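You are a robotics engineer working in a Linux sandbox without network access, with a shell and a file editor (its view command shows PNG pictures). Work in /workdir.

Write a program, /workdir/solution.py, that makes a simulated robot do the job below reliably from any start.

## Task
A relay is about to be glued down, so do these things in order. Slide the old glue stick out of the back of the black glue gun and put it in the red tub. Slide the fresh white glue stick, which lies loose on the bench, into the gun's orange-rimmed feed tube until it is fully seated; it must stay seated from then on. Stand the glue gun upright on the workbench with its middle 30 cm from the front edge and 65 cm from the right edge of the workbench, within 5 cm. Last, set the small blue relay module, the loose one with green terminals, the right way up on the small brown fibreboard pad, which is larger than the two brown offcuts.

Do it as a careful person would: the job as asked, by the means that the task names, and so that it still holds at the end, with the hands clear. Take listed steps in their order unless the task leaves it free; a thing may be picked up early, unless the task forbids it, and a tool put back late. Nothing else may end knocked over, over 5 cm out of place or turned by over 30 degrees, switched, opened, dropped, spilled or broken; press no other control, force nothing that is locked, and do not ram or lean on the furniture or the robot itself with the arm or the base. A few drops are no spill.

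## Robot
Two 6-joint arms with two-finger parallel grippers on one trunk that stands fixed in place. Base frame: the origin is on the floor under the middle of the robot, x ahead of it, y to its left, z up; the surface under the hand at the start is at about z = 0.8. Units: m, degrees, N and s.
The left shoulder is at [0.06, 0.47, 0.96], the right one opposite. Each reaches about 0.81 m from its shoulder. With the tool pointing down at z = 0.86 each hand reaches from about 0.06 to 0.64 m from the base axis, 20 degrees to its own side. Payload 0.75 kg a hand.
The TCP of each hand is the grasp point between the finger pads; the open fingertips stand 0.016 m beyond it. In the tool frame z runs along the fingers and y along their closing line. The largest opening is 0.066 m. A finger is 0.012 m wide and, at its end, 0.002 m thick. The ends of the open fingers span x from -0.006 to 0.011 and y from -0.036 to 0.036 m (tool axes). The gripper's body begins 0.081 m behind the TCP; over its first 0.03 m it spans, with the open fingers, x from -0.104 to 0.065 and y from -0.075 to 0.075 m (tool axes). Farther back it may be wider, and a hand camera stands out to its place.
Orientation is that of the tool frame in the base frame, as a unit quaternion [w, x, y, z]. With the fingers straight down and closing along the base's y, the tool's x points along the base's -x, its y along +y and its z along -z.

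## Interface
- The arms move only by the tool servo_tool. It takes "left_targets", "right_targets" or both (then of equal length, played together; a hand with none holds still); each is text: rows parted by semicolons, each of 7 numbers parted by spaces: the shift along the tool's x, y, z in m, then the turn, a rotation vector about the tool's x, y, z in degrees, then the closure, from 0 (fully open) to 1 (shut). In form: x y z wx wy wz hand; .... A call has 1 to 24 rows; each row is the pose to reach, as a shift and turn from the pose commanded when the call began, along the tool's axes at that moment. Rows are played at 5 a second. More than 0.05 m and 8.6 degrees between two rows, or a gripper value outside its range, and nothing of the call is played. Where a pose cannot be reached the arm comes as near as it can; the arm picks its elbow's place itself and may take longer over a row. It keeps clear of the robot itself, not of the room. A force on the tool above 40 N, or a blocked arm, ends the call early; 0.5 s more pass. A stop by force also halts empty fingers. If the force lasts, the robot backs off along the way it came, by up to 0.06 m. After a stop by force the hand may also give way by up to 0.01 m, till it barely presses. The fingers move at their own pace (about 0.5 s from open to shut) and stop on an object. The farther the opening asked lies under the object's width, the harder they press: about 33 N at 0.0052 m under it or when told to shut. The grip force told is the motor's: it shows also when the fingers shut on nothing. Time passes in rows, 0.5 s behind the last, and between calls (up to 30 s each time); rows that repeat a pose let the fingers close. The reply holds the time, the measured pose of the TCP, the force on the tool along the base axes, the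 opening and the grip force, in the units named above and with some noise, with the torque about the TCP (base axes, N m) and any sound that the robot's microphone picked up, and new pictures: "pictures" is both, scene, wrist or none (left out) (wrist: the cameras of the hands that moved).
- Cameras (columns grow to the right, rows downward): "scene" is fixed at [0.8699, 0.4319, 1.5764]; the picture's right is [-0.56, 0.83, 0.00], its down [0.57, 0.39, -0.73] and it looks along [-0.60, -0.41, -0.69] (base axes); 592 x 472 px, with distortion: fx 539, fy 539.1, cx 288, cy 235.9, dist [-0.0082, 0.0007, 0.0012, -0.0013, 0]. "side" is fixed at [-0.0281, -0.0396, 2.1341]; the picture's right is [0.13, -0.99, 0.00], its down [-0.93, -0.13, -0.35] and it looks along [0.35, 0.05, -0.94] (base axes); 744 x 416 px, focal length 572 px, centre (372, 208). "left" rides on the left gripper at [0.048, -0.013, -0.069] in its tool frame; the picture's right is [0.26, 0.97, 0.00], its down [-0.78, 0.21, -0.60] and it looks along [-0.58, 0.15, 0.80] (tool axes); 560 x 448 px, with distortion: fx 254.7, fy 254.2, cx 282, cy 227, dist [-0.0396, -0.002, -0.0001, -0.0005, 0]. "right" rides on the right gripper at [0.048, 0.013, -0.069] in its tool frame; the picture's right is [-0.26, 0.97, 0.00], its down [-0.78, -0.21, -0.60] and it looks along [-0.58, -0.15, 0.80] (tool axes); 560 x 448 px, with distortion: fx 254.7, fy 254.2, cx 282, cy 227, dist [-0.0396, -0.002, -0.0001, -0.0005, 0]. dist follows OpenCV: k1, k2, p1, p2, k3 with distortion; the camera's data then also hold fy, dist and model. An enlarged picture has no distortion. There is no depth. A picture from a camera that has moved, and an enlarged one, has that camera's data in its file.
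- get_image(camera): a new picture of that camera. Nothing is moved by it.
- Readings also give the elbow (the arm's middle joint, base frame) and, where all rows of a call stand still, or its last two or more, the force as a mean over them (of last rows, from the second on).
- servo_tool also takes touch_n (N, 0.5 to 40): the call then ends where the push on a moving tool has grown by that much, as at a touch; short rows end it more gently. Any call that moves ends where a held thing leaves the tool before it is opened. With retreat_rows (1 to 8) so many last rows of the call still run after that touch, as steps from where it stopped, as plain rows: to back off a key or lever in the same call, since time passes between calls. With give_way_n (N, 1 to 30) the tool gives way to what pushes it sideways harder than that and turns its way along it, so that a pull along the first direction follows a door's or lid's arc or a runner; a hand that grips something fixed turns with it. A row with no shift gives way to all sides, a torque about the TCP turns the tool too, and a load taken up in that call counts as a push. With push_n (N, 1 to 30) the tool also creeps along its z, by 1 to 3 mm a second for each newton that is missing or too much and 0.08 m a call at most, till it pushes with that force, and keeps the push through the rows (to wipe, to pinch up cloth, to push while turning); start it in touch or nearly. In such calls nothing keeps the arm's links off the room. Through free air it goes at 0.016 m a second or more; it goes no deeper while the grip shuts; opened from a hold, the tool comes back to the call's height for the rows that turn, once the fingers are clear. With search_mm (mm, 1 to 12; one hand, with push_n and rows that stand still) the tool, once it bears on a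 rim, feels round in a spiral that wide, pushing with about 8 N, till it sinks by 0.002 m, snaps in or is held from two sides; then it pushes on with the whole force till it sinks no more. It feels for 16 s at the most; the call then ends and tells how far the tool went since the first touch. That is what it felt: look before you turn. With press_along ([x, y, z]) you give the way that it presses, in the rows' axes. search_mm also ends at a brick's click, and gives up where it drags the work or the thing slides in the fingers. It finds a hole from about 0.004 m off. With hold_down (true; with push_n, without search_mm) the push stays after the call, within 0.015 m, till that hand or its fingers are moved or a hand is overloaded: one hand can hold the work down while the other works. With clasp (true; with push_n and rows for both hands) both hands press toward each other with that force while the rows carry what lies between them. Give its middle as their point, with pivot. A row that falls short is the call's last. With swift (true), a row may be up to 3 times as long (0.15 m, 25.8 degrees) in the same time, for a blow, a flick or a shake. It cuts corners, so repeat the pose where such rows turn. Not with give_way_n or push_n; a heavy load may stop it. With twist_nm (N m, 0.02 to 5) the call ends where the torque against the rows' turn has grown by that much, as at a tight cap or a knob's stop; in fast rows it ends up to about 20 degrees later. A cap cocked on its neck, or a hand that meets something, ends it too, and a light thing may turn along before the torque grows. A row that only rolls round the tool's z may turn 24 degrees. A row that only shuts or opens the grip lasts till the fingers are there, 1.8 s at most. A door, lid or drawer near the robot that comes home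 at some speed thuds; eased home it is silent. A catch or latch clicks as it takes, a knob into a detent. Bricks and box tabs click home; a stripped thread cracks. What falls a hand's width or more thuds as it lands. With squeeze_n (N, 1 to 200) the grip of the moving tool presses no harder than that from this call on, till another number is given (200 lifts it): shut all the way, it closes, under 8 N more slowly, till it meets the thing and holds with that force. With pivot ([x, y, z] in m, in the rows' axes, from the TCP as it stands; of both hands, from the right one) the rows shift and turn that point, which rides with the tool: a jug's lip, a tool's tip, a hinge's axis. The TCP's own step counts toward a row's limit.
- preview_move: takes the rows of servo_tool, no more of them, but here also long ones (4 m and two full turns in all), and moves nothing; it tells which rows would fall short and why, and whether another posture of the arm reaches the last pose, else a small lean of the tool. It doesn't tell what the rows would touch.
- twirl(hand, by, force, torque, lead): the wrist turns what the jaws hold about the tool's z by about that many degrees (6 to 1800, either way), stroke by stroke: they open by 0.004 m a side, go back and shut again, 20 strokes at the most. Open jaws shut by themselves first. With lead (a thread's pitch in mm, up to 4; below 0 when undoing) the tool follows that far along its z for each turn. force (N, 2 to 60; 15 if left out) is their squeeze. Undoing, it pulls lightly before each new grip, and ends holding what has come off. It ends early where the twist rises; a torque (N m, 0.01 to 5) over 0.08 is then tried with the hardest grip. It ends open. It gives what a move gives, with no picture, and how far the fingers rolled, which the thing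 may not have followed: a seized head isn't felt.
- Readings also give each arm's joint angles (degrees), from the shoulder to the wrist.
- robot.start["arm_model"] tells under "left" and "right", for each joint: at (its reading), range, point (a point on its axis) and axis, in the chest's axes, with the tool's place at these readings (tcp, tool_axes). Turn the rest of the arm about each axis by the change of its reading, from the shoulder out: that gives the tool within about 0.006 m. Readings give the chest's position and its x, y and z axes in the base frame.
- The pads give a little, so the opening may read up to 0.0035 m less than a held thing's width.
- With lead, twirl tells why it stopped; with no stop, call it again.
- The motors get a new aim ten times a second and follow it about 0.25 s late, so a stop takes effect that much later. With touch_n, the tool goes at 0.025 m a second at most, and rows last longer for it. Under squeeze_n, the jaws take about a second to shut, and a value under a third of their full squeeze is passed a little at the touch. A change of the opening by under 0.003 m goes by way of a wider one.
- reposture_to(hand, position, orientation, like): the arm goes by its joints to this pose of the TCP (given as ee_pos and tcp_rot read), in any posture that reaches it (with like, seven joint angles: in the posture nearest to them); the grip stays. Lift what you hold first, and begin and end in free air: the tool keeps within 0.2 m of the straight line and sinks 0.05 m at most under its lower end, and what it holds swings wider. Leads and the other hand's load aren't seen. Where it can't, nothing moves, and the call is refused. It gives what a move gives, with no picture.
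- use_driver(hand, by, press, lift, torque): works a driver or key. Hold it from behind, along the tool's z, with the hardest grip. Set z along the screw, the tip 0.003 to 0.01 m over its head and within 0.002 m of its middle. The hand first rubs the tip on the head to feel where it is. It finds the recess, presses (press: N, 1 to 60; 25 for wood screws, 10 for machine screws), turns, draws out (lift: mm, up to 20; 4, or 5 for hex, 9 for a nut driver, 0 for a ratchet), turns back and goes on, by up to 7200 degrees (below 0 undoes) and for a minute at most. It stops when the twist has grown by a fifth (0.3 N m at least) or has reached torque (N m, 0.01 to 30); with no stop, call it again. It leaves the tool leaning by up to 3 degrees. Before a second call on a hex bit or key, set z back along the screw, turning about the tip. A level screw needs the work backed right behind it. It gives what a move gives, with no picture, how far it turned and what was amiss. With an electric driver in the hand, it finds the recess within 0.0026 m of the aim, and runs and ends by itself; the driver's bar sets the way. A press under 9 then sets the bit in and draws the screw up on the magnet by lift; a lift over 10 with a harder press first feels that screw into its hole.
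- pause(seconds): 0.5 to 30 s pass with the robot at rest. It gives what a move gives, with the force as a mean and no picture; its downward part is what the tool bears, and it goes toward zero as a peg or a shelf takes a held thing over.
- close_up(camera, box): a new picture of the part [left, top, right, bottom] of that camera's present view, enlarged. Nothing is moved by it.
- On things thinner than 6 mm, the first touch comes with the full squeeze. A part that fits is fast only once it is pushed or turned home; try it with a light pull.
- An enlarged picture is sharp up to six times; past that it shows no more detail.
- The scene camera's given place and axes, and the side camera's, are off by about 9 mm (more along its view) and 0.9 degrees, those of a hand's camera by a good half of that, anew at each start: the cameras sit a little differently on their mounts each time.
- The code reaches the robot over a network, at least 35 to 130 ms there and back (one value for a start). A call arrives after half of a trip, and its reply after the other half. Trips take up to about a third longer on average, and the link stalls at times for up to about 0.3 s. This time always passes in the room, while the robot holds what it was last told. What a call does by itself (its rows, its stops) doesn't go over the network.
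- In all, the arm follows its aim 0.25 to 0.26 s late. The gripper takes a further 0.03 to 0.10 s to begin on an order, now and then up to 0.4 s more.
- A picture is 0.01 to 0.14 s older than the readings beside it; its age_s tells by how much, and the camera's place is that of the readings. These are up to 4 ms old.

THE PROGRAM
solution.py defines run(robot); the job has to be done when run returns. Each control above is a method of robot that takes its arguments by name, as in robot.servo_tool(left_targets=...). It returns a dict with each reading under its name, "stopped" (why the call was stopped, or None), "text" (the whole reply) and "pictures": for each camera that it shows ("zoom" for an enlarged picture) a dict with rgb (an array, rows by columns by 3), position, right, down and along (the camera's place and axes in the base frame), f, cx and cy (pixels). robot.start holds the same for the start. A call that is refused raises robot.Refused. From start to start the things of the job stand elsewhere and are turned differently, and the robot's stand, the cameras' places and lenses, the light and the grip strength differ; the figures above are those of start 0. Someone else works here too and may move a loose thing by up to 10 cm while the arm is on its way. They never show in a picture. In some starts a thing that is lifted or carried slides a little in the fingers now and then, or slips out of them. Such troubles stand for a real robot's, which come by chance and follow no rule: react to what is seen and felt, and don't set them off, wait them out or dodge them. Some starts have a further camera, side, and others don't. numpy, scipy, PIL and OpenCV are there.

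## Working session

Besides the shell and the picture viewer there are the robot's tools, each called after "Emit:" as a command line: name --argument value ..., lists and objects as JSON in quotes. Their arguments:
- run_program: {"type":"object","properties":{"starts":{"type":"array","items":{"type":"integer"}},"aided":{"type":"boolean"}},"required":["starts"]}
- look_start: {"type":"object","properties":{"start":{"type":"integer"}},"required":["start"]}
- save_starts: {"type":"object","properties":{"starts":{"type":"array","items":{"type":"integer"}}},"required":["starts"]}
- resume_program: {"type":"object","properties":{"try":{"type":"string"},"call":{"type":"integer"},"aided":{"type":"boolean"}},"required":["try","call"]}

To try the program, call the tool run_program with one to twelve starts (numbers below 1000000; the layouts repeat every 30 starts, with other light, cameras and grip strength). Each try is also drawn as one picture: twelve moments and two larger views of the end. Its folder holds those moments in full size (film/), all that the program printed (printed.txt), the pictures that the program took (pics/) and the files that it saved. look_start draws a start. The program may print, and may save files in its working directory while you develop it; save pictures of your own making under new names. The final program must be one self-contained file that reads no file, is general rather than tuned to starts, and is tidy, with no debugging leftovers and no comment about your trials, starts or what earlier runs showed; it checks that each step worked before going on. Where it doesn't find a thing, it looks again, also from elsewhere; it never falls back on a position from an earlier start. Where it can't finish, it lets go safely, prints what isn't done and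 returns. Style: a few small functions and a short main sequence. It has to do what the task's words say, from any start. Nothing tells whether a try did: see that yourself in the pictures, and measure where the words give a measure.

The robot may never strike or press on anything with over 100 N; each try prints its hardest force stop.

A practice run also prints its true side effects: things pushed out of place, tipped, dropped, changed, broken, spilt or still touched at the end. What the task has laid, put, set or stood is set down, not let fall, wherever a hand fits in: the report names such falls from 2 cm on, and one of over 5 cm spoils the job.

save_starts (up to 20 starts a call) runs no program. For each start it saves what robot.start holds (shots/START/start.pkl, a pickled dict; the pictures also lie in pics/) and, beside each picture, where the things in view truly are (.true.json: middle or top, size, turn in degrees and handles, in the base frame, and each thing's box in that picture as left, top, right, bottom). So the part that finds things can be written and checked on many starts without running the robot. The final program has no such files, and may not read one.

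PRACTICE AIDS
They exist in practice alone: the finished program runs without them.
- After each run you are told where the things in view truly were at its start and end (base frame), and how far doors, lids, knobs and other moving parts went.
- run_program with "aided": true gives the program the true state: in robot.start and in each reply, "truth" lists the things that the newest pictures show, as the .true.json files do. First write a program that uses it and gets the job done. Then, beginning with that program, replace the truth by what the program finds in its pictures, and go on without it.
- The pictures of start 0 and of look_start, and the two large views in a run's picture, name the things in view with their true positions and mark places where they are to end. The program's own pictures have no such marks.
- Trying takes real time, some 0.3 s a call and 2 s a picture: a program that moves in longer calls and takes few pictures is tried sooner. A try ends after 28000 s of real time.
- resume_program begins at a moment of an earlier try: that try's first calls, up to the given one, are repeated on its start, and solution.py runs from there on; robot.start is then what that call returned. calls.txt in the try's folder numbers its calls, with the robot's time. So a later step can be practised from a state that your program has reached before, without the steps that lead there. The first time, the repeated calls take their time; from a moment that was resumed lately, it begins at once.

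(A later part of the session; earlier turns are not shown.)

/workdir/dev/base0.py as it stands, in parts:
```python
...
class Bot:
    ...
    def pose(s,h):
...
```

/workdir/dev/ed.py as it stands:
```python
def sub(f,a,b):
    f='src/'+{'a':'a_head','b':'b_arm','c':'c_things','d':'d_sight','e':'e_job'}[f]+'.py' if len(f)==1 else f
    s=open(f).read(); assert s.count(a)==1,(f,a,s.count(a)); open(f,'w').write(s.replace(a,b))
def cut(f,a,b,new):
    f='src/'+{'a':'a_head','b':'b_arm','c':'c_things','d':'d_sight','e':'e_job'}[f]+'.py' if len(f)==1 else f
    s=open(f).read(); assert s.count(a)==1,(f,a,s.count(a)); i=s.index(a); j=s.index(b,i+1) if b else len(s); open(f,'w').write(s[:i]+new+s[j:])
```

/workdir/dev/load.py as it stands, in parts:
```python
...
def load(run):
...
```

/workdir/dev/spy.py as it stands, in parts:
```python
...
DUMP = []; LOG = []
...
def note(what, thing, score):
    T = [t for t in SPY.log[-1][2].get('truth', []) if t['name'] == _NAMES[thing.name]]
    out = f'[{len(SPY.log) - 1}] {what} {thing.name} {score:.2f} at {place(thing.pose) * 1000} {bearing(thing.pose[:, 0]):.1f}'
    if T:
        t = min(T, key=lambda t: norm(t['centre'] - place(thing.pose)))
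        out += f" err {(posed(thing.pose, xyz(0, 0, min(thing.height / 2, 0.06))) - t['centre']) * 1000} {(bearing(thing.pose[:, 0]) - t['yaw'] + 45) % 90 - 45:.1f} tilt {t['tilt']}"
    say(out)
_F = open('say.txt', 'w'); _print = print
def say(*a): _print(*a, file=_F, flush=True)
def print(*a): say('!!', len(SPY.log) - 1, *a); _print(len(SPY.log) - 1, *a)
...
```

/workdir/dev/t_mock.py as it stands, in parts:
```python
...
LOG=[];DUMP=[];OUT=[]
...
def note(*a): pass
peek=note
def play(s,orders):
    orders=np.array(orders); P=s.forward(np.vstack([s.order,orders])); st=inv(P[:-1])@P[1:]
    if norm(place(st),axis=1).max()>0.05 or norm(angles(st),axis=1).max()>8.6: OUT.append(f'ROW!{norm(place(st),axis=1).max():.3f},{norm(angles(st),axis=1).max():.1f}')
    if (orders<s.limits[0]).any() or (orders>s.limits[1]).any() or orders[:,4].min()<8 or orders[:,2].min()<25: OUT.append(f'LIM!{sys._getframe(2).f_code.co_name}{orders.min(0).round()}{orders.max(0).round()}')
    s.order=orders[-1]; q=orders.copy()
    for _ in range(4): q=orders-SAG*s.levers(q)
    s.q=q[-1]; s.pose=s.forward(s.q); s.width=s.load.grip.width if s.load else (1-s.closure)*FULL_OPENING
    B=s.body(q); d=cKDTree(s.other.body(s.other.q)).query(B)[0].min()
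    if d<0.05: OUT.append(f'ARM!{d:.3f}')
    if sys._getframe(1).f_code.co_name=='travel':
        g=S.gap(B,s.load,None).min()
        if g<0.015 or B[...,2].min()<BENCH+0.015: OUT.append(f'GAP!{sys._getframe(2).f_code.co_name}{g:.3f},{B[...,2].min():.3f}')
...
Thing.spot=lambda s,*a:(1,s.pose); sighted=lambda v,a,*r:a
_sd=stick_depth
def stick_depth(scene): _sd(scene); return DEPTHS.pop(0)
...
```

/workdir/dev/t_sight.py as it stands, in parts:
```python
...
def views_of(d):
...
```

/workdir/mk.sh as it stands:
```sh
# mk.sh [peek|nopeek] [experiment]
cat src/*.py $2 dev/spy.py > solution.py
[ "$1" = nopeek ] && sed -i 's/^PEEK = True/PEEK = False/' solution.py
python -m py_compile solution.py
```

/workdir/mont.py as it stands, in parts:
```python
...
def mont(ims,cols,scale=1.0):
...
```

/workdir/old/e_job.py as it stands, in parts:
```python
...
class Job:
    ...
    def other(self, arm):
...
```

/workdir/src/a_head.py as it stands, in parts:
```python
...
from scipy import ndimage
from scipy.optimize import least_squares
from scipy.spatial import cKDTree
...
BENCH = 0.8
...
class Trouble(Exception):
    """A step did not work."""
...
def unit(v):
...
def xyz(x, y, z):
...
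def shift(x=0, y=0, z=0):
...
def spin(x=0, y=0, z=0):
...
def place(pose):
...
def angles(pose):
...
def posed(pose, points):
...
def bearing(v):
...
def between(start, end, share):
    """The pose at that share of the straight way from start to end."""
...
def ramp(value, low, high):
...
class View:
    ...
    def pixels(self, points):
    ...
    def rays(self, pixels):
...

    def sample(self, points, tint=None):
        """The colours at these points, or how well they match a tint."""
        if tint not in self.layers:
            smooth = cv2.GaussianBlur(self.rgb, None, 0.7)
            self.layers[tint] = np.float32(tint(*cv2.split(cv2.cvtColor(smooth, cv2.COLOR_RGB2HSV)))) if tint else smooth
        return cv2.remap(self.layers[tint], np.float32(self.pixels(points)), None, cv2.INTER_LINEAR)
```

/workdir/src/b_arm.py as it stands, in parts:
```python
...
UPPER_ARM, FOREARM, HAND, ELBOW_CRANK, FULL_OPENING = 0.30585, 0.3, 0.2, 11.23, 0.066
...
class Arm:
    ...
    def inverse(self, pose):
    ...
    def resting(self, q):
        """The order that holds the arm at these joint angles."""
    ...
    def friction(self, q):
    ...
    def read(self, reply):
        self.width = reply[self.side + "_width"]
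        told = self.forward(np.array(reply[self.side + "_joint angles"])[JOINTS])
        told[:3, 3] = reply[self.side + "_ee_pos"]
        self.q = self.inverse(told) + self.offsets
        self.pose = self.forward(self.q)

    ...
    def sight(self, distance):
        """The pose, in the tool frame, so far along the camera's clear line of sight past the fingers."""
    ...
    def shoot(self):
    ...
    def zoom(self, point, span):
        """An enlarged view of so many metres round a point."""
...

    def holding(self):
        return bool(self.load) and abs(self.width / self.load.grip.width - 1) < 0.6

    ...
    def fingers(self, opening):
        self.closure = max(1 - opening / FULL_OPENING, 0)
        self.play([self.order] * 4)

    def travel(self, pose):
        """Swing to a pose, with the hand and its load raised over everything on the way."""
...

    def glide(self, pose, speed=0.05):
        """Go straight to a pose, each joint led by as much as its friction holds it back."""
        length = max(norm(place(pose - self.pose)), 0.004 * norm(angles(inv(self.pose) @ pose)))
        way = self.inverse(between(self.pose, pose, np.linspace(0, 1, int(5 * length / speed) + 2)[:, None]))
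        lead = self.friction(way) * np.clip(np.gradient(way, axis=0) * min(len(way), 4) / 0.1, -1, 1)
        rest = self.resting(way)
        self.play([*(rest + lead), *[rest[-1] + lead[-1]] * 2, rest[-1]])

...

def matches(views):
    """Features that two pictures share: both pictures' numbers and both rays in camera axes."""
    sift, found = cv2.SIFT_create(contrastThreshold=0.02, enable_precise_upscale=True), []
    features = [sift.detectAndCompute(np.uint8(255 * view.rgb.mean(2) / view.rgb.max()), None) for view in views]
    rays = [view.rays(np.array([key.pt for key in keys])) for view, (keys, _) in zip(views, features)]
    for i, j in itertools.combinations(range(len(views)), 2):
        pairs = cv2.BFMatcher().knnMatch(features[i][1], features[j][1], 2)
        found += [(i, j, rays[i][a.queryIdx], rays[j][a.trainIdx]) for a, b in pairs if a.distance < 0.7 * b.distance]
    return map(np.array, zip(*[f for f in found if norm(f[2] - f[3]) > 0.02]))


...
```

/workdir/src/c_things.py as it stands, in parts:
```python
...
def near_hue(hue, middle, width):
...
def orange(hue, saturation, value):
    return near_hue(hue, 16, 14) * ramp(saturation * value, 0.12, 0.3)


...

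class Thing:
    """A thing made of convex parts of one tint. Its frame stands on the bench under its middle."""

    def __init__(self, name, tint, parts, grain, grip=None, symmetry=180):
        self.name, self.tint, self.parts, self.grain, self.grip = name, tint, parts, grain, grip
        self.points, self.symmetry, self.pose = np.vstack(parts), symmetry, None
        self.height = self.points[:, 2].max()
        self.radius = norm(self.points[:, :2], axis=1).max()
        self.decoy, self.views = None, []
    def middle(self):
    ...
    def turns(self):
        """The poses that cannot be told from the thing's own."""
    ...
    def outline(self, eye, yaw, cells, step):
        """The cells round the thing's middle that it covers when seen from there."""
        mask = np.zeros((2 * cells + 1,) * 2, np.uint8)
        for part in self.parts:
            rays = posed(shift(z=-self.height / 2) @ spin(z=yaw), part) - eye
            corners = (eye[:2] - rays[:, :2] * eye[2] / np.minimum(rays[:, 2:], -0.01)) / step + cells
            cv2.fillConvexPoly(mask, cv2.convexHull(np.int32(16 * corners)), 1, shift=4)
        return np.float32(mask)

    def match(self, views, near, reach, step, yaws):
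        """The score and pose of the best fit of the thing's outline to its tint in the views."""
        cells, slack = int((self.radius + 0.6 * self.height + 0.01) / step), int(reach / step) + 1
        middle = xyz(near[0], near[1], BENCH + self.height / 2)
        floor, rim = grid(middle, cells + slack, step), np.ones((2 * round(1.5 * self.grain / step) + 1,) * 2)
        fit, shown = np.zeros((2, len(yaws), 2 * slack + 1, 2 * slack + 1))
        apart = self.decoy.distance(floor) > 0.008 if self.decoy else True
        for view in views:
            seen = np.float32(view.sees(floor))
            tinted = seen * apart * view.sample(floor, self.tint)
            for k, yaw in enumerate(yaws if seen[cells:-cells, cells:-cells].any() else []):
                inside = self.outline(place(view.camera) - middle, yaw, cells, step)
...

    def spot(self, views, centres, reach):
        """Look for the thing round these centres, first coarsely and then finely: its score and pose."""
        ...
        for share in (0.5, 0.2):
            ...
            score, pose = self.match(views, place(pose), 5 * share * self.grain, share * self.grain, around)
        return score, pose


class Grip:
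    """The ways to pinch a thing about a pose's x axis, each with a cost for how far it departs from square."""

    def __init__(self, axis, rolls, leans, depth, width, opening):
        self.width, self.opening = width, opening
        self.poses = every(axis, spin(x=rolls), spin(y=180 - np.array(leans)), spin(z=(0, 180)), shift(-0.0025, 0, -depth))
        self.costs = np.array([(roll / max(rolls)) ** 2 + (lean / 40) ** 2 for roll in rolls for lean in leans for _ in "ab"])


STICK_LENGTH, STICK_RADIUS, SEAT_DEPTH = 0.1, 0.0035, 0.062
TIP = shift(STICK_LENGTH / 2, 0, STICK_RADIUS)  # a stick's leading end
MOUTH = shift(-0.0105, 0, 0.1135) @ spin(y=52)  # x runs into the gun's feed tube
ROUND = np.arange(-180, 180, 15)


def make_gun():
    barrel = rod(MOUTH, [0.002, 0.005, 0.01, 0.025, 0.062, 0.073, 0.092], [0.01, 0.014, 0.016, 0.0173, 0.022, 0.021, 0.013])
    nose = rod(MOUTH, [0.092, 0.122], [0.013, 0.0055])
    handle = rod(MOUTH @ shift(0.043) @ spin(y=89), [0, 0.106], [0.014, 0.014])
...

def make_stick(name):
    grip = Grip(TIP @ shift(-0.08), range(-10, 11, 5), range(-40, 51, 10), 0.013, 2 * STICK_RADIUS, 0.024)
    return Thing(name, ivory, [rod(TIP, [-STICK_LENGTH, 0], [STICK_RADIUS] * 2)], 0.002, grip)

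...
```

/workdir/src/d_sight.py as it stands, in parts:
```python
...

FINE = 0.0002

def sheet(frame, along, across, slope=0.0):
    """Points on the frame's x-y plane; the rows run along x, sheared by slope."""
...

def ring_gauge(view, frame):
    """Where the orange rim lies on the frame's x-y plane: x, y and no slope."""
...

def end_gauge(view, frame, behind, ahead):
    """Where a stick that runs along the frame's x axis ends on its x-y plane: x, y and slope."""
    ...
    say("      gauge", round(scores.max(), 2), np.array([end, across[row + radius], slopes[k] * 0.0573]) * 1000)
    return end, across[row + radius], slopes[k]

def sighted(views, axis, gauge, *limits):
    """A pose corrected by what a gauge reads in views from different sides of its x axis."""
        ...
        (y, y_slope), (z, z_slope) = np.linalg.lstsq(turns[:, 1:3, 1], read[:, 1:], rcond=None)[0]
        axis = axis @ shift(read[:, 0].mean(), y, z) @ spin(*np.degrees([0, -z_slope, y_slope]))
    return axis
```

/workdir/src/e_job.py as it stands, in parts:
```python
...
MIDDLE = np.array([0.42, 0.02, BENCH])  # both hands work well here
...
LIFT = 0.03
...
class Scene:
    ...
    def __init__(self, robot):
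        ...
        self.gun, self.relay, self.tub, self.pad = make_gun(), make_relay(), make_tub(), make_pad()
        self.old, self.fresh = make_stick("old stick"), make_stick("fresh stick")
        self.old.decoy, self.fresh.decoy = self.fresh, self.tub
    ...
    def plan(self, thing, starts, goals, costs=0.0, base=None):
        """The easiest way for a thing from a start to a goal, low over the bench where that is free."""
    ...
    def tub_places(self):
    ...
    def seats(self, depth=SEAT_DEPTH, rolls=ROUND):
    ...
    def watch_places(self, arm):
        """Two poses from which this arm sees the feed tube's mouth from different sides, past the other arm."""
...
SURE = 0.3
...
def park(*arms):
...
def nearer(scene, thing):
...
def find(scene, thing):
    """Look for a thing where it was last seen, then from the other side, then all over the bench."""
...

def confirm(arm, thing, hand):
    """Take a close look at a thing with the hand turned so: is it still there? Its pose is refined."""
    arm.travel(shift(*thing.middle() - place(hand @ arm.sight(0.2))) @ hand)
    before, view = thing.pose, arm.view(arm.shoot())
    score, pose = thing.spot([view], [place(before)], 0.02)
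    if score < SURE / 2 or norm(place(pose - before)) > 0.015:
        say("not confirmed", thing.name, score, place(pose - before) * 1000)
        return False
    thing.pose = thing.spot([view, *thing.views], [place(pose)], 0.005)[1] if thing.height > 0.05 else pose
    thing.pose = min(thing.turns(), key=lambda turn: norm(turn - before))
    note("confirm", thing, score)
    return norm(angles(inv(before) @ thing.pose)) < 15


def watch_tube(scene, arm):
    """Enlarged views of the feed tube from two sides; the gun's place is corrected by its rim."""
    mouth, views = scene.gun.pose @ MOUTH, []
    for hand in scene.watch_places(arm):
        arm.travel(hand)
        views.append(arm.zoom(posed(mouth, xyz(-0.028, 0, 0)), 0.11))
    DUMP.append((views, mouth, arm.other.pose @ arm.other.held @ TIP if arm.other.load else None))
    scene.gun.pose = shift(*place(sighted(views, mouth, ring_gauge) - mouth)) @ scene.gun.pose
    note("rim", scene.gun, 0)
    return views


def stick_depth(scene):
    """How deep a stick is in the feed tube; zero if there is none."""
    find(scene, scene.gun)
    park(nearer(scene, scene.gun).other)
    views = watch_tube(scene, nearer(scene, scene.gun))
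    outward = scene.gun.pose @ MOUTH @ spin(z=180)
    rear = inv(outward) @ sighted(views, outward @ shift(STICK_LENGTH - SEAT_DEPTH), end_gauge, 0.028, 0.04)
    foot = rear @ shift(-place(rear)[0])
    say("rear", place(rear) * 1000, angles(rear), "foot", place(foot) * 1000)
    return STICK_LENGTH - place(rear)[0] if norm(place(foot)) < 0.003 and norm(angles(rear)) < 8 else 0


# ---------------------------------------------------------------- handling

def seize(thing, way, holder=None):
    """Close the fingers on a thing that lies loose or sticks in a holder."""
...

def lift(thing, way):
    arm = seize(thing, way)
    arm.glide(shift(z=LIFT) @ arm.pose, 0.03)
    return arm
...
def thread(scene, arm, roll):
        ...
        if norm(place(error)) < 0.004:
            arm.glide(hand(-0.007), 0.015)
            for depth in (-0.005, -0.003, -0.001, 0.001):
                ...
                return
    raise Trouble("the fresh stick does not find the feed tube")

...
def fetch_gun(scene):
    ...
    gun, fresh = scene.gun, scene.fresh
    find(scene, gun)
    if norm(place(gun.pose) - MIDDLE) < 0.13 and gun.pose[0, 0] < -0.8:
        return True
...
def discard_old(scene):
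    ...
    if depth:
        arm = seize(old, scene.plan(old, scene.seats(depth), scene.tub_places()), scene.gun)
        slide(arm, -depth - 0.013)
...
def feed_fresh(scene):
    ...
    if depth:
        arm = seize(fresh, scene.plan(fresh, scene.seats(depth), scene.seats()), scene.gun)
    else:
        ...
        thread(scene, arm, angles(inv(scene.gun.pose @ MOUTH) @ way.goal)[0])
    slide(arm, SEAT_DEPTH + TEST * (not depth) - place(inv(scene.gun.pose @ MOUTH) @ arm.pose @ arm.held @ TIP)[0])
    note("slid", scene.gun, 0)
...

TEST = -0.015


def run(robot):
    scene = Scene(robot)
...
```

```bash
cd /workdir && cp -r src old2 && cat > /tmp/e.py <<'EOF'
exec(open('dev/ed.py').read())
sub('a','import least_squares','import least_squares, minimize')
cut('a','    def sample(self, points, tint=None):',None,'''    def layer(self, tint):
        """The picture's colours, or how well they match a tint."""
        if tint not in self.layers:
            smooth = cv2.GaussianBlur(self.rgb, None, 0.7)
            self.layers[tint] = np.float32(tint(*cv2.split(cv2.cvtColor(smooth, cv2.COLOR_RGB2HSV)))) if tint else smooth
        return self.layers[tint]

    def sample(self, points, tint=None):
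        return cv2.remap(self.layer(tint), np.float32(self.pixels(points)), None, cv2.INTER_LINEAR)


''')
cut('b','    def glide(self','def matches(','''    def leads(self, way):
        """How far each joint's order must run ahead along a way to overcome its friction."""
        return self.friction(way) * np.clip(np.gradient(way, axis=0) * min(len(way), 4) / 0.1, -1, 1)

    def line(self, pose, step):
        length = max(norm(place(pose - self.pose)), 0.004 * norm(angles(inv(self.pose) @ pose)))
        return between(self.pose, pose, np.linspace(0, 1, int(length / step) + 2)[:, None])

    def glide(self, pose, speed=0.05):
        """Go straight to a pose."""
        way = self.inverse(self.line(pose, speed / 5))
        rest, leads = self.resting(way), self.leads(way)
        self.play([*(rest + leads), *[rest[-1] + leads[-1]] * 2, rest[-1]])

    def creep(self, pose, step=0.004, point=np.zeros(3)):
        """Edge toward a pose, steering a point of the tool frame along its line, unless something holds it back."""
        poses, bias = self.line(pose, step), np.zeros(3)
        ahead = unit(posed(pose, point) - posed(self.pose, point))
        for aim, lead in zip(poses[1:], self.leads(self.inverse(poses))):
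            self.ease(self.resting(self.inverse(shift(*bias) @ aim)) + lead)
            miss = posed(aim, point) - posed(self.pose, point)
            bias += 0.4 * miss
            if miss @ ahead > 0.008:
                break
        say("   creep", step, "miss", miss * 1000, "bias", bias * 1000, "left", place(pose - self.pose) * 1000, self.force)
        self.ease(self.resting(self.q))


''')
sub('b','''    def holding(self):''','''    def ease(self, order):
        self.play(np.linspace(self.order, order, 5)[1:])

    def holding(self):''')
sub('b','''        self.play([self.order] * 4)
''','''        self.ease(self.order)
''')
sub('b','''        self.width = reply[self.side + "_width"]
''','''        self.width = reply[self.side + "_width"]
        self.force = reply[self.side + "_wrist_force"]  # DEV
''')
sub('c','near_hue(hue, 16, 14) * ramp(saturation * value, 0.12, 0.3)','near_hue(hue, 17, 8) * ramp(saturation * value, 0.12, 0.3) * ramp(saturation, 0.35, 0.5)')
sub('c','''        return score, pose


class Grip''','''        return score, pose

    def refine(self, views):
        """Fit a tall thing's place, turn and sideways lean to these views and the earlier ones."""
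        def moved(x):
            return self.pose @ shift(x[0] / 1000, x[1] / 1000) @ spin(z=x[2]) @ spin(x=x[3])

        def misfit(x):
            total = (x[3] / 100) ** 2
            for view, layer in zip(self.views, layers):
                mask = silhouette(layer.shape, [view.pixels(posed(moved(x), part)) for part in self.parts])
                total -= cv2.mean(layer, mask)[0]
            return total

        self.views += views
        layers = [cv2.GaussianBlur(view.layer(self.tint), None, 1.5) for view in self.views]
        self.pose = moved(minimize(misfit, np.zeros(4), method="Nelder-Mead",
                                   options={"initial_simplex": 5 * np.eye(5, 4) - 1, "xatol": 0.1}).x)


class Grip''')
cut('c','        mask = np.zeros((2 * cells + 1,) * 2, np.uint8)','    def match(','''        bundles = [posed(shift(z=-self.height / 2) @ spin(z=yaw), part) - eye for part in self.parts]
        corners = [(eye[:2] - rays[:, :2] * eye[2] / np.minimum(rays[:, 2:], -0.01)) / step + cells for rays in bundles]
        return np.float32(silhouette((2 * cells + 1,) * 2, corners))

''')
sub('c','''class Thing:''','''def silhouette(shape, parts):
    mask = np.zeros(shape, np.uint8)
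    for corners in parts:
        cv2.fillConvexPoly(mask, cv2.convexHull(np.int32(16 * corners)), 1, shift=4)
    return mask


class Thing:''')
sub('c','def make_stick(name):','def make_stick(name, depth):')
sub('c','range(-40, 51, 10), 0.013,','range(-40, 51, 10), depth,')
sub('e','make_stick("old stick"), make_stick("fresh stick")','make_stick("old stick", 0.009), make_stick("fresh stick", 0.013)')
cut('d','def ring_gauge','def end_gauge','''def below(view, frame, x, height):
    """The x of a point at that height over the frame's x-y plane which is seen at x on it."""
    eye = posed(inv(frame), place(view.camera))
    return x + (eye[0] - x) * height / eye[2]


def ring_gauge(view, frame):
    """Where the orange rim's lip lies on the frame's x-y plane: x, y and no slope."""
    ticks = np.arange(-0.022, 0.022, FINE)
    labels, count = ndimage.label(ndimage.binary_opening(view.sample(sheet(frame, ticks, ticks), orange) > 0.5, iterations=3))
    for label in sorted(range(1, count + 1), key=lambda label: -np.sum(labels == label)):
        y, x = ticks[np.argwhere(labels == label)].T
        if abs(np.ptp(y) - 2 * RIM_RADIUS) < 0.002:
            return below(view, frame, x.max(), RIM_RADIUS) - RIM_DEPTH, (y.min() + y.max()) / 2, 0
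    raise Trouble("the feed tube's rim is not in sight")


''')
sub('d','FINE = 0.0002','FINE, RIM_RADIUS, RIM_DEPTH = 0.0002, 0.0097, 0.003')
EOF
python /tmp/e.py && python dev/t_ring.py runs/015_start* 2>&1 | grep -c True; python dev/t_ring.py runs/015_start* 2>&1 | grep False
cat > dev/t_end.py <<'EOF'
exec(open('dev/t_sight.py').read().split("if __name__")[0])
say=lambda *a:None
ims=[]
for r in sys.argv[1:]:
    for n,d in enumerate(pickle.load(open(r+'/dump.pkl','rb'))):
        V=views_of(d); axis=sighted(V,d[1],ring_gauge)
        if d[2] is not None: continue
        outward=axis@spin(z=180)
        rear = inv(outward) @ sighted(V, outward @ shift(STICK_LENGTH - SEAT_DEPTH), end_gauge, 0.028, 0.04)
        foot = rear @ shift(-place(rear)[0])
        each=[]
        for v in V:
            a=outward@rear; fr=a@spin(x=bearing(posed(inv(a), place(v.camera))[1:]) - 90); e=posed(inv(fr),place(v.camera))
            each+=[end_gauge(v,fr,0.028,0.04)[0]*1000, e[0]/e[2]]
            c=np.uint8(np.clip(v.sample(sheet(fr,np.arange(-0.05,0.012,FINE),np.arange(-0.012,0.012,FINE)))[...,::-1]*200,0,255)).copy()
            c[::3,250]=(255,0,0); c[::3,max(0,int(250-place(rear)[0]/FINE))]=(0,255,0)
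            if n in (0,6): ims.append(c)
        print(r[-8:],n,place(axis-d[1])*1000,'rear',place(rear)*1000,angles(rear),'foot',norm(place(foot)).round(4),np.array(each))
cv2.imwrite('v.png',mont(ims[:24],4,1.2))
EOF
python dev/t_end.py runs/015_start*
```

```text
63
5_start1 0 [ 5.48 -4.21  0.4 ] rear [38.75 -2.3  -2.4 ] [ 0.    3.18 -2.45] foot 0.0007 [0.   0.12 0.   0.11]
5_start1 1 [ 4.53 -3.36  0.36] rear [41.   -1.13 -2.21] [-0.02  2.38 -2.28] foot 0.0007 [ 0.    0.32 -1.    0.5 ]
5_start1 2 [ 5.6  -0.39 -0.48] rear [39.74  1.57 -2.07] [-0.01  1.76  0.45] foot 0.0015 [0.   0.14 0.5  0.17]
5_start1 3 [ 4.02 -2.83  0.2 ] rear [39.75 -1.13 -1.7 ] [-0.    1.45 -1.57] foot 0.0007 [ 0.5   0.33 -1.    0.17]
5_start1 4 [ 4.38 -6.05 -0.15] rear [39.48 -3.15 -2.22] [-0.04  1.21 -4.28] foot 0.0014 [-0.5   0.17  0.5   0.23]
5_start1 5 [ 3.69 -2.67  0.31] rear [39.26 -0.88 -1.73] [-0.    0.76 -0.76] foot 0.0013 [ 0.5   0.31 -0.5   0.16]
5_start1 6 [ 4.46 -0.54 -0.07] rear [40.75  1.48 -1.87] [0.01 0.67 1.58] foot 0.0014 [ 1.5   0.33 -0.5   0.15]
5_start1 7 [ 4.48 -3.03  0.25] rear [40.5  -1.14 -2.2 ] [-0.01  2.52 -1.9 ] foot 0.0005 [ 0.    0.32 -0.5   0.51]
5_start2 0 [-0.03  1.08 -0.36] rear [40.    0.02 -0.8 ] [ 0.   -0.34  0.26] foot 0.001 [-0.5   0.4   1.    0.65]
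5_start2 1 [ 0.5   0.63 -0.32] rear [40.25 -0.61 -0.77] [ 0.   -0.39 -0.83] foot 0.001 [-0.5   0.4   0.5   0.67]
5_start2 2 [ 1.56  0.7  -0.54] rear [ 31.58 -30.41  15.52] [  1.87 -11.56  -4.57] foot 0.0293 [10.5   0.52 -2.    0.95]
5_start2 3 [ 0.81  0.59 -0.72] rear [ 36.74 -26.76  15.95] [  1.69  -8.23 -10.13] foot 0.023 [ 34.     0.67 -11.     1.1 ]
5_start2 6 [ 1.18 -1.28 -0.56] rear [42.52 -0.41 -0.68] [ 0.02 -0.29 -1.05] foot 0.001 [ 4.5   0.6  -3.    0.19]
5_start2 7 [ 0.47  0.36 -0.57] rear [39.76  0.13 -1.21] [-0.01  1.06  0.66] foot 0.0006 [ 0.    0.4  -0.5   0.37]
5_start2 8 [ 0.54  0.19 -0.73] rear [40.25 -0.56 -0.97] [-0.   -0.04 -0.73] foot 0.001 [-0.5   0.4   0.5   0.67]
5_start2 9 [ 0.15  0.72 -0.75] rear [40.25  0.48 -1.  ] [-0.    0.33  0.09] foot 0.0009 [-0.5   0.61  0.5   0.6 ]
5_start2 10 [ 1.47  0.27 -0.62] rear [40.   -0.31 -1.19] [-0.    0.33 -0.27] foot 0.001 [ 0.5   0.63 -0.5   0.34]
5_start2 11 [ 0.3   0.4  -0.78] rear [40.25 -0.15 -0.99] [-0. -0.  0.] foot 0.001 [ 0.5   0.62 -0.5   0.36]
5_start3 0 [ 0.85 -0.91 -0.47] rear [39.75 -0.21 -0.85] [-0.  0.  0.] foot 0.0009 [ 0.5   0.2  -0.5   0.19]
5_start3 1 [ 4.25  0.51 -0.81] rear [ 23.54 -21.14  -6.31] [-2.83 50.89 -9.11] foot 0.0228 [ 39.5   -0.67 -22.    -0.13]
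5_start3 3 [ 1.35 -0.88 -0.78] rear [42.99  0.58 -0.65] [ 0.01 -1.52  1.41] foot 0.0019 [ 2.5   0.39 -2.5   0.23]
5_start3 4 [ 2.2   0.49 -0.56] rear [40.    1.41 -1.47] [-0.01  0.76  1.97] foot 0.0009 [0.   0.16 0.   0.65]
5_start3 5 [ 3.    0.1  -0.66] rear [39.75  2.15 -1.22] [-0.02  0.94  2.36] foot 0.0008 [0.   0.42 0.   0.17]
5_start3 6 [ 1.76  0.96 -0.6 ] rear [40.    1.34 -1.26] [0.01 0.76 1.96] foot 0.0007 [0.   0.18 0.   0.66]
5_start3 7 [ 2.57  0.9  -0.71] rear [39.99  2.15 -1.18] [0.01 0.26 3.25] foot 0.001 [0.   0.18 0.   0.69]
5_start3 8 [ 2.45  0.8  -0.57] rear [40.    1.98 -1.32] [0.01 0.69 2.65] foot 0.0008 [0.   0.17 0.   0.67]
5_start3 9 [ 3.61  1.1  -1.21] rear [40.24  2.   -1.37] [ 0.02 -0.08  2.81] foot 0.0014 [ 0.    0.18 -0.5   0.65]
5_start4 0 [ 1.6  -2.23 -1.39] rear [39.99 -0.63 -1.46] [-0.01  1.03 -2.08] foot 0.0011 [0.   0.17 0.   0.17]
5_start4 1 [ 3.94 -0.48 -2.2 ] rear [40.    1.83 -0.72] [-0.01 -0.13  2.1 ] foot 0.0009 [ 0.5   0.43 -0.5   0.19]
5_start4 2 [ 4.05 -0.29 -2.27] rear [ 42.69 -27.74   9.52] [-1.92 37.07 -5.12] foot 0.0433 [ 0.5  -0.18 12.   -0.55]
5_start4 3 [ 4.4  -1.38 -1.78] rear [ 40.39  -3.26 -13.04] [ -1.38 -29.53 -14.19] foot 0.034 [ 13.5    0.8  -11.5    0.11]
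5_start4 4 [ 4.41 -1.47 -1.78] rear [ 41.02  -3.64 -12.27] [ -2.28 -30.06 -13.9 ] foot 0.0339 [  8.     0.81 -11.5    0.13]
5_start4 5 [ 4.08 -1.46 -2.66] rear [ 36.07 -23.09   4.75] [  1.   -32.72 -12.26] foot 0.0223 [-5.    0.25 23.5   1.02]
5_start4 6 [ 3.06 -0.12 -1.4 ] rear [68.49  1.59 35.68] [ 1.18 15.55 -2.95] foot 0.0544 [15.    0.02  8.5   0.18]
5_start4 7 [ 2.3   0.03 -1.41] rear [ 58.15 -27.92 -17.28] [-0.17 17.86 21.48] foot 0.0493 [-2.    0.55  1.   -0.31]
5_start4 10 [ 1.74 -0.47 -2.03] rear [40.    1.02 -0.8 ] [ 0.01 -0.37  1.32] foot 0.0011 [ 0.5   0.19 -0.5   0.18]
5_start4 11 [ 4.13 -1.14 -2.05] rear [41.24  2.37 -1.31] [-0.02  0.88  3.06] foot 0.0007 [ 1.5   0.42 -2.    0.34]
5_start5 0 [1.64 0.96 1.19] rear [39.75 -0.18 -0.9 ] [-0.   -0.12  0.34] foot 0.0011 [-1.5   0.15  1.5   0.63]
5_start5 1 [ 2.56 -1.4  -0.16] rear [ 42.01 -26.25   1.31] [ -1.82   6.75 -10.31] foot 0.0197 [-4.   -0.04  5.    0.08]
5_start5 2 [ 3.19 -0.37 -0.64] rear [ 45.17 -22.59 -12.7 ] [-3.51 31.43 -1.58] foot 0.0242 [-12.5   -0.19  -3.    -0.44]
5_start5 5 [ 3.14 -1.92  0.28] rear [40.75  0.59 -1.29] [-0.01  1.1  -0.01] foot 0.0008 [0.   0.16 0.   0.2 ]
5_start5 6 [ 2.9 -1.5 -0. ] rear [42.26  1.62 -1.38] [0.01 0.54 1.7 ] foot 0.001 [-1.    0.22  0.    0.32]
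5_start5 7 [ 2.4  -1.33 -0.08] rear [40.5   1.62 -1.58] [-0.01  1.17  1.39] foot 0.001 [ 1.    0.39 -1.    0.12]
5_start5 8 [0.99 0.78 0.63] rear [40.25  1.94 -1.13] [-0.01  0.74  2.67] foot 0.0006 [-1.    0.17  0.5   0.69]
5_start5 9 [ 2.97 -1.19 -0.89] rear [40.25  1.8  -1.21] [0.   0.55 2.3 ] foot 0.0008 [ 1.5   0.42 -1.5   0.11]
5_start5 10 [ 3.61 -1.43 -0.22] rear [40.    1.61 -1.57] [0.02 1.24 1.72] foot 0.0008 [-1.    0.12  1.    0.21]
5_start6 0 [-1.72 -0.05  0.99] rear [40.   -0.26 -0.63] [-0.   -0.18  0.31] foot 0.0009 [-0.5   0.39  0.5   0.63]
5_start6 1 [0.11 0.28 1.67] rear [41.74 -1.57 12.87] [-0.75 -5.22 -2.43] foot 0.0091 [ 11.     0.25 -14.5    0.62]
5_start6 3 [0.02 1.47 0.83] rear [43.01  0.83 -0.9 ] [-0.01  0.13  1.73] foot 0.0009 [ 3.5   0.33 -2.5   0.63]
5_start6 4 [ 0.96 -1.29  0.89] rear [40.    0.76 -1.41] [-0.    0.7   1.59] foot 0.001 [-1.    0.17  1.    0.37]
5_start6 5 [2.02 0.61 0.78] rear [39.99  1.51 -1.63] [0.   1.21 2.5 ] foot 0.0008 [ 0.5   0.65 -0.5   0.29]
5_start6 6 [ 1.   -1.22  0.36] rear [40.    0.35 -1.42] [-0.01  0.9  -0.13] foot 0.0009 [ 1.5   0.17 -1.5   0.16]
5_start6 7 [0.79 1.98 0.92] rear [40.25  0.9  -1.09] [-0.    0.27  1.49] foot 0.0009 [-0.5   0.18  0.    0.66]
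5_start6 8 [4.07 0.46 0.81] rear [42.75  1.19 -1.15] [-0.    0.8   0.68] foot 0.0009 [ 2.    0.13 -2.    0.18]
5_start6 9 [ 0.13 -0.81  0.49] rear [39.51 -0.24 -1.34] [0.   1.04 0.29] foot 0.0008 [ 1.    0.38 -1.5   0.13]
```

View /workdir/v.png

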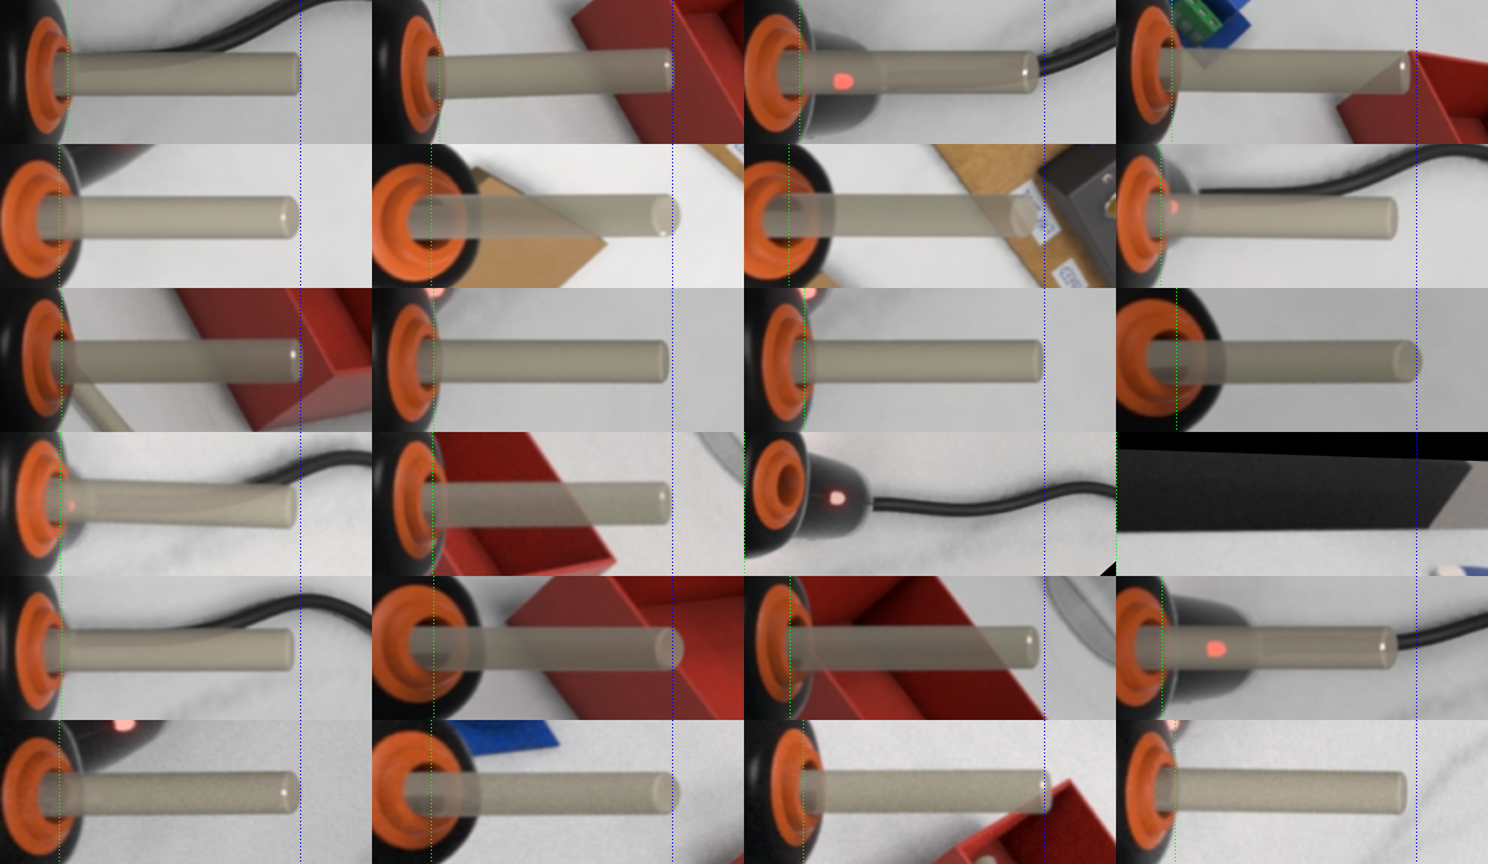

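```bash
cd /workdir && cat > /tmp/e.py <<'EOF'
exec(open('dev/ed.py').read())
cut('d','def below(','def ring_gauge','')
sub('d','''            return below(view, frame, x.max(), RIM_RADIUS) - RIM_DEPTH, (y.min() + y.max()) / 2, 0''',
'''            eye = posed(inv(frame), place(view.camera))
            return x.max() + RIM_RADIUS * (eye[0] - x.max()) / eye[2] - RIM_DEPTH, (y.min() + y.max()) / 2, 0''')
sub('d','FINE, RIM_RADIUS, RIM_DEPTH = 0.0002, 0.0097, 0.003','FINE, BLUR, RIM_RADIUS, RIM_DEPTH = 0.0002, 0.0015, 0.0097, 0.003')
sub('d','    return end, across','    return end - BLUR, across')
sub('d','read[:, 0].mean()','read[:, 0].min()')
cut('e','def confirm(','# ---------------------------------------------------------------- handling','''def confirm(arm, thing, hand):
    """Take a close look at a thing with the hand turned so: is it still there? Its pose is refined."""
    arm.travel(shift(*thing.middle() - place(hand @ arm.sight(0.2))) @ hand)
    before, view = thing.pose, arm.view(arm.shoot())
    score, pose = thing.spot([view], [place(before)], 0.02)
    if score < SURE / 2 or norm(place(pose - before)) > 0.015 + thing.height / 15:
        say("not confirmed", thing.name, score, place(pose - before) * 1000)
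        return False
    if thing.height > 0.05:
        thing.refine([view])
    else:
        thing.pose = min(pose @ inv(before) @ thing.turns(), key=lambda turn: norm(turn - before))
    note("confirm", thing, score)
    return norm(angles(inv(before) @ thing.pose)) < 15


def watch_tube(scene, arm, whole=False):
    """Enlarged views of the feed tube from two sides. The gun's pose is corrected by its rim, and as a whole if asked."""
    gun, close, wide = scene.gun, [], []
    for hand in scene.watch_places(arm):
        arm.travel(hand)
        close.append(arm.zoom(posed(gun.pose @ MOUTH, xyz(-0.028, 0, 0)), 0.11))
        wide.append(whole and arm.view(arm.shoot()))
    if whole:
        gun.refine(wide)
        note("refined", gun, 0)
    mouth = gun.pose @ MOUTH
    DUMP.append((close, mouth, arm.other.pose @ arm.other.held @ TIP if arm.other.load else None))
    gun.pose = shift(*place(sighted(close, mouth, ring_gauge) - mouth)) @ gun.pose
    note("rim", gun, 0)
    return close


def inspect_gun(scene):
    """Measure the gun's pose. Returns how deep a stick is in its feed tube, or zero if there is none."""
    find(scene, scene.gun)
    arm = nearer(scene, scene.gun)
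    park(arm.other)
    views = watch_tube(scene, arm, whole=True)
    outward = scene.gun.pose @ MOUTH @ spin(z=180)
    rear = inv(outward) @ sighted(views, outward @ shift(STICK_LENGTH - SEAT_DEPTH), end_gauge, 0.028, 0.04)
    foot = rear @ shift(-place(rear)[0])
    say("rear", place(rear) * 1000, angles(rear), "foot", place(foot) * 1000)
    return STICK_LENGTH - place(rear)[0] if norm(place(foot)) < 0.003 and norm(angles(rear)) < 8 else 0


def gun_stands(scene, spot, within):
    """Whether the gun is seen upright near that spot."""
    find(scene, scene.gun)
    if norm(place(scene.gun.pose) - spot) > within:
        return False
    arm = nearer(scene, scene.gun)
    park(arm.other)
    watch_tube(scene, arm, whole=True)
    return scene.gun.pose[2, 2] > np.cos(np.radians(4.5))


''')
cut('e','def seize(','def lift(','''def seize(thing, way):
    """Close the fingers on a thing. One that lies flat on the bench is pinched from the bench up."""
    arm, hand = way.arm, thing.pose @ way.grasp
    arm.fingers(thing.grip.opening)
    arm.glide(hand @ shift(z=-0.016 - thing.grip.width / 2))
    arm.creep(shift(z=-0.003 * (thing.middle()[2] < BENCH + 0.005)) @ hand)
    peek(place(arm.pose))
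    arm.load, arm.held = thing, inv(arm.pose) @ thing.pose
    arm.fingers(0)
    say("closed", thing.name, arm.side, round(way.cost, 1), way.low, arm.width, place(inv(hand) @ arm.pose) * 1000, arm.force)


def embark(thing, way):
    if not np.isfinite(way.cost):
        raise Trouble(f"the {thing.name} is out of reach")
    thing.pose = way.start
    park(way.arm.other)
    return way.arm


def seize_in_gun(stick, way):
    embark(stick, way).travel(way.start @ way.grasp @ shift(z=-0.06))
    seize(stick, way)
    return way.arm


def release(arm):
    """Ease off, open the fingers a little at a time and draw the hand back."""
    opening, arm.load = arm.load.grip.opening if arm.load else arm.width, None
    arm.ease(arm.resting(arm.q))
    arm.fingers(min(arm.width + 0.008, opening))
    arm.fingers(opening)
    arm.glide(arm.pose @ shift(z=-0.06))
    arm.fingers(FULL_OPENING)


def put(arm, goal, low=False):
    end = goal @ inv(arm.held)
    if not low:
        arm.travel(shift(z=2 * LIFT) @ end)
    arm.glide(shift(z=LIFT) @ end)
    arm.creep(shift(z=-0.002) @ end)
    arm.load.pose = goal
    say("down", arm.width, place(arm.pose - end) * 1000)
    peek(place(arm.pose), 0.2)
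    release(arm)


''')
sub('e','''    arm = seize(thing, way)
''','''    arm = embark(thing, way)
    if not confirm(arm, thing, way.start @ way.grasp):
        raise Trouble(f"the {thing.name} is no longer where it was")
    seize(thing, way)
''')
cut('e','            arm.glide(hand(-0.007), 0.015)','    raise Trouble("the fresh stick does not','''            arm.creep(hand(0.008), 0.002, place(arm.held @ TIP))
            watch_tube(scene, arm.other)
            say("   entered", place(inv(scene.gun.pose @ MOUTH) @ arm.pose @ arm.held @ TIP) * 1000)
            if norm(place((arm.pose - hand(0.008)) @ arm.held @ TIP)) < 0.004:
                return
''')
sub('e','''    find(scene, gun)
    if norm(place(gun.pose) - MIDDLE) < 0.13 and gun.pose[0, 0] < -0.8:''','''    if gun_stands(scene, MIDDLE, 0.13) and gun.pose[0, 0] < -0.8:''')
sub('e','''    find(scene, gun)
    if norm(place(gun.pose) - scene.goal) < 0.025:''','''    if gun_stands(scene, scene.goal, 0.025):''')
sub('e','seize(old, scene.plan(old, scene.seats(depth), scene.tub_places()), scene.gun)','seize_in_gun(old, scene.plan(old, scene.seats(depth), scene.tub_places()))')
sub('e','seize(fresh, scene.plan(fresh, scene.seats(depth), scene.seats()), scene.gun)','seize_in_gun(fresh, scene.plan(fresh, scene.seats(depth), scene.seats()))')
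s=open('src/e_job.py').read().replace('stick_depth(','inspect_gun(').replace(' + TEST * (not depth)','').replace('TEST = -0.015\n\n\n','');open('src/e_job.py','w').write(s)
sub('dev/spy.py','''{bearing(thing.pose[:, 0]):.1f}'
''','''{bearing(thing.pose[:, 0]):.1f} lean {np.degrees(np.arcsin(thing.pose[2, 1])):.1f}'
''')
sub('dev/spy.py','''    say(out)
''','''    say(out)
    if thing.name == 'glue gun' and what in ('refined', 'confirm') and T: LOG.append(([dict(v.__dict__, layers={}, rgb=np.float16(v.rgb)) for v in thing.views], thing.pose, t, what))
''')
EOF
python /tmp/e.py && sed -i 's/_sd=stick_depth/_sd=inspect_gun; Thing.refine=lambda *a:None/; s/def stick_depth/def inspect_gun/' dev/t_mock.py && sed -i 's/^def play(s,orders):/def play(s,orders):\n    s.force=0/' dev/t_mock.py && python dev/t_mock.py 0 1 6 && sh mk.sh nopeek
```

```text
0 GLUl2_ W6/0.5 [0.39 0.01]165 W5/0.5 OLDr11^ W6/0.5 FREl9^ W7/0.5 W7/0.5 W5/0.5 GLUl1_ W6/0.3 RELl1_ W6/0.3 3s
1 FREl4_ GLUl7_ W5/0.3 [0.42 0.02]165 W5/0.3 OLDr11^ W5/0.3 FREl8^ W8/0.5 W7/0.5 W5/0.3 GLUr3_ W6/0.5 RELl6_ W6/0.5 5s
6 FREl5_ GLUl5_ W5/0.3 [0.42 0.03]165 W5/0.3 OLDr11^ W5/0.3 FREl9^ W6/0.3 W7/0.5 W5/0.3 GLUl2_ W7/0.5 (dinf,s2) RELr2_ RELl1_ W8/0.5 5s
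```

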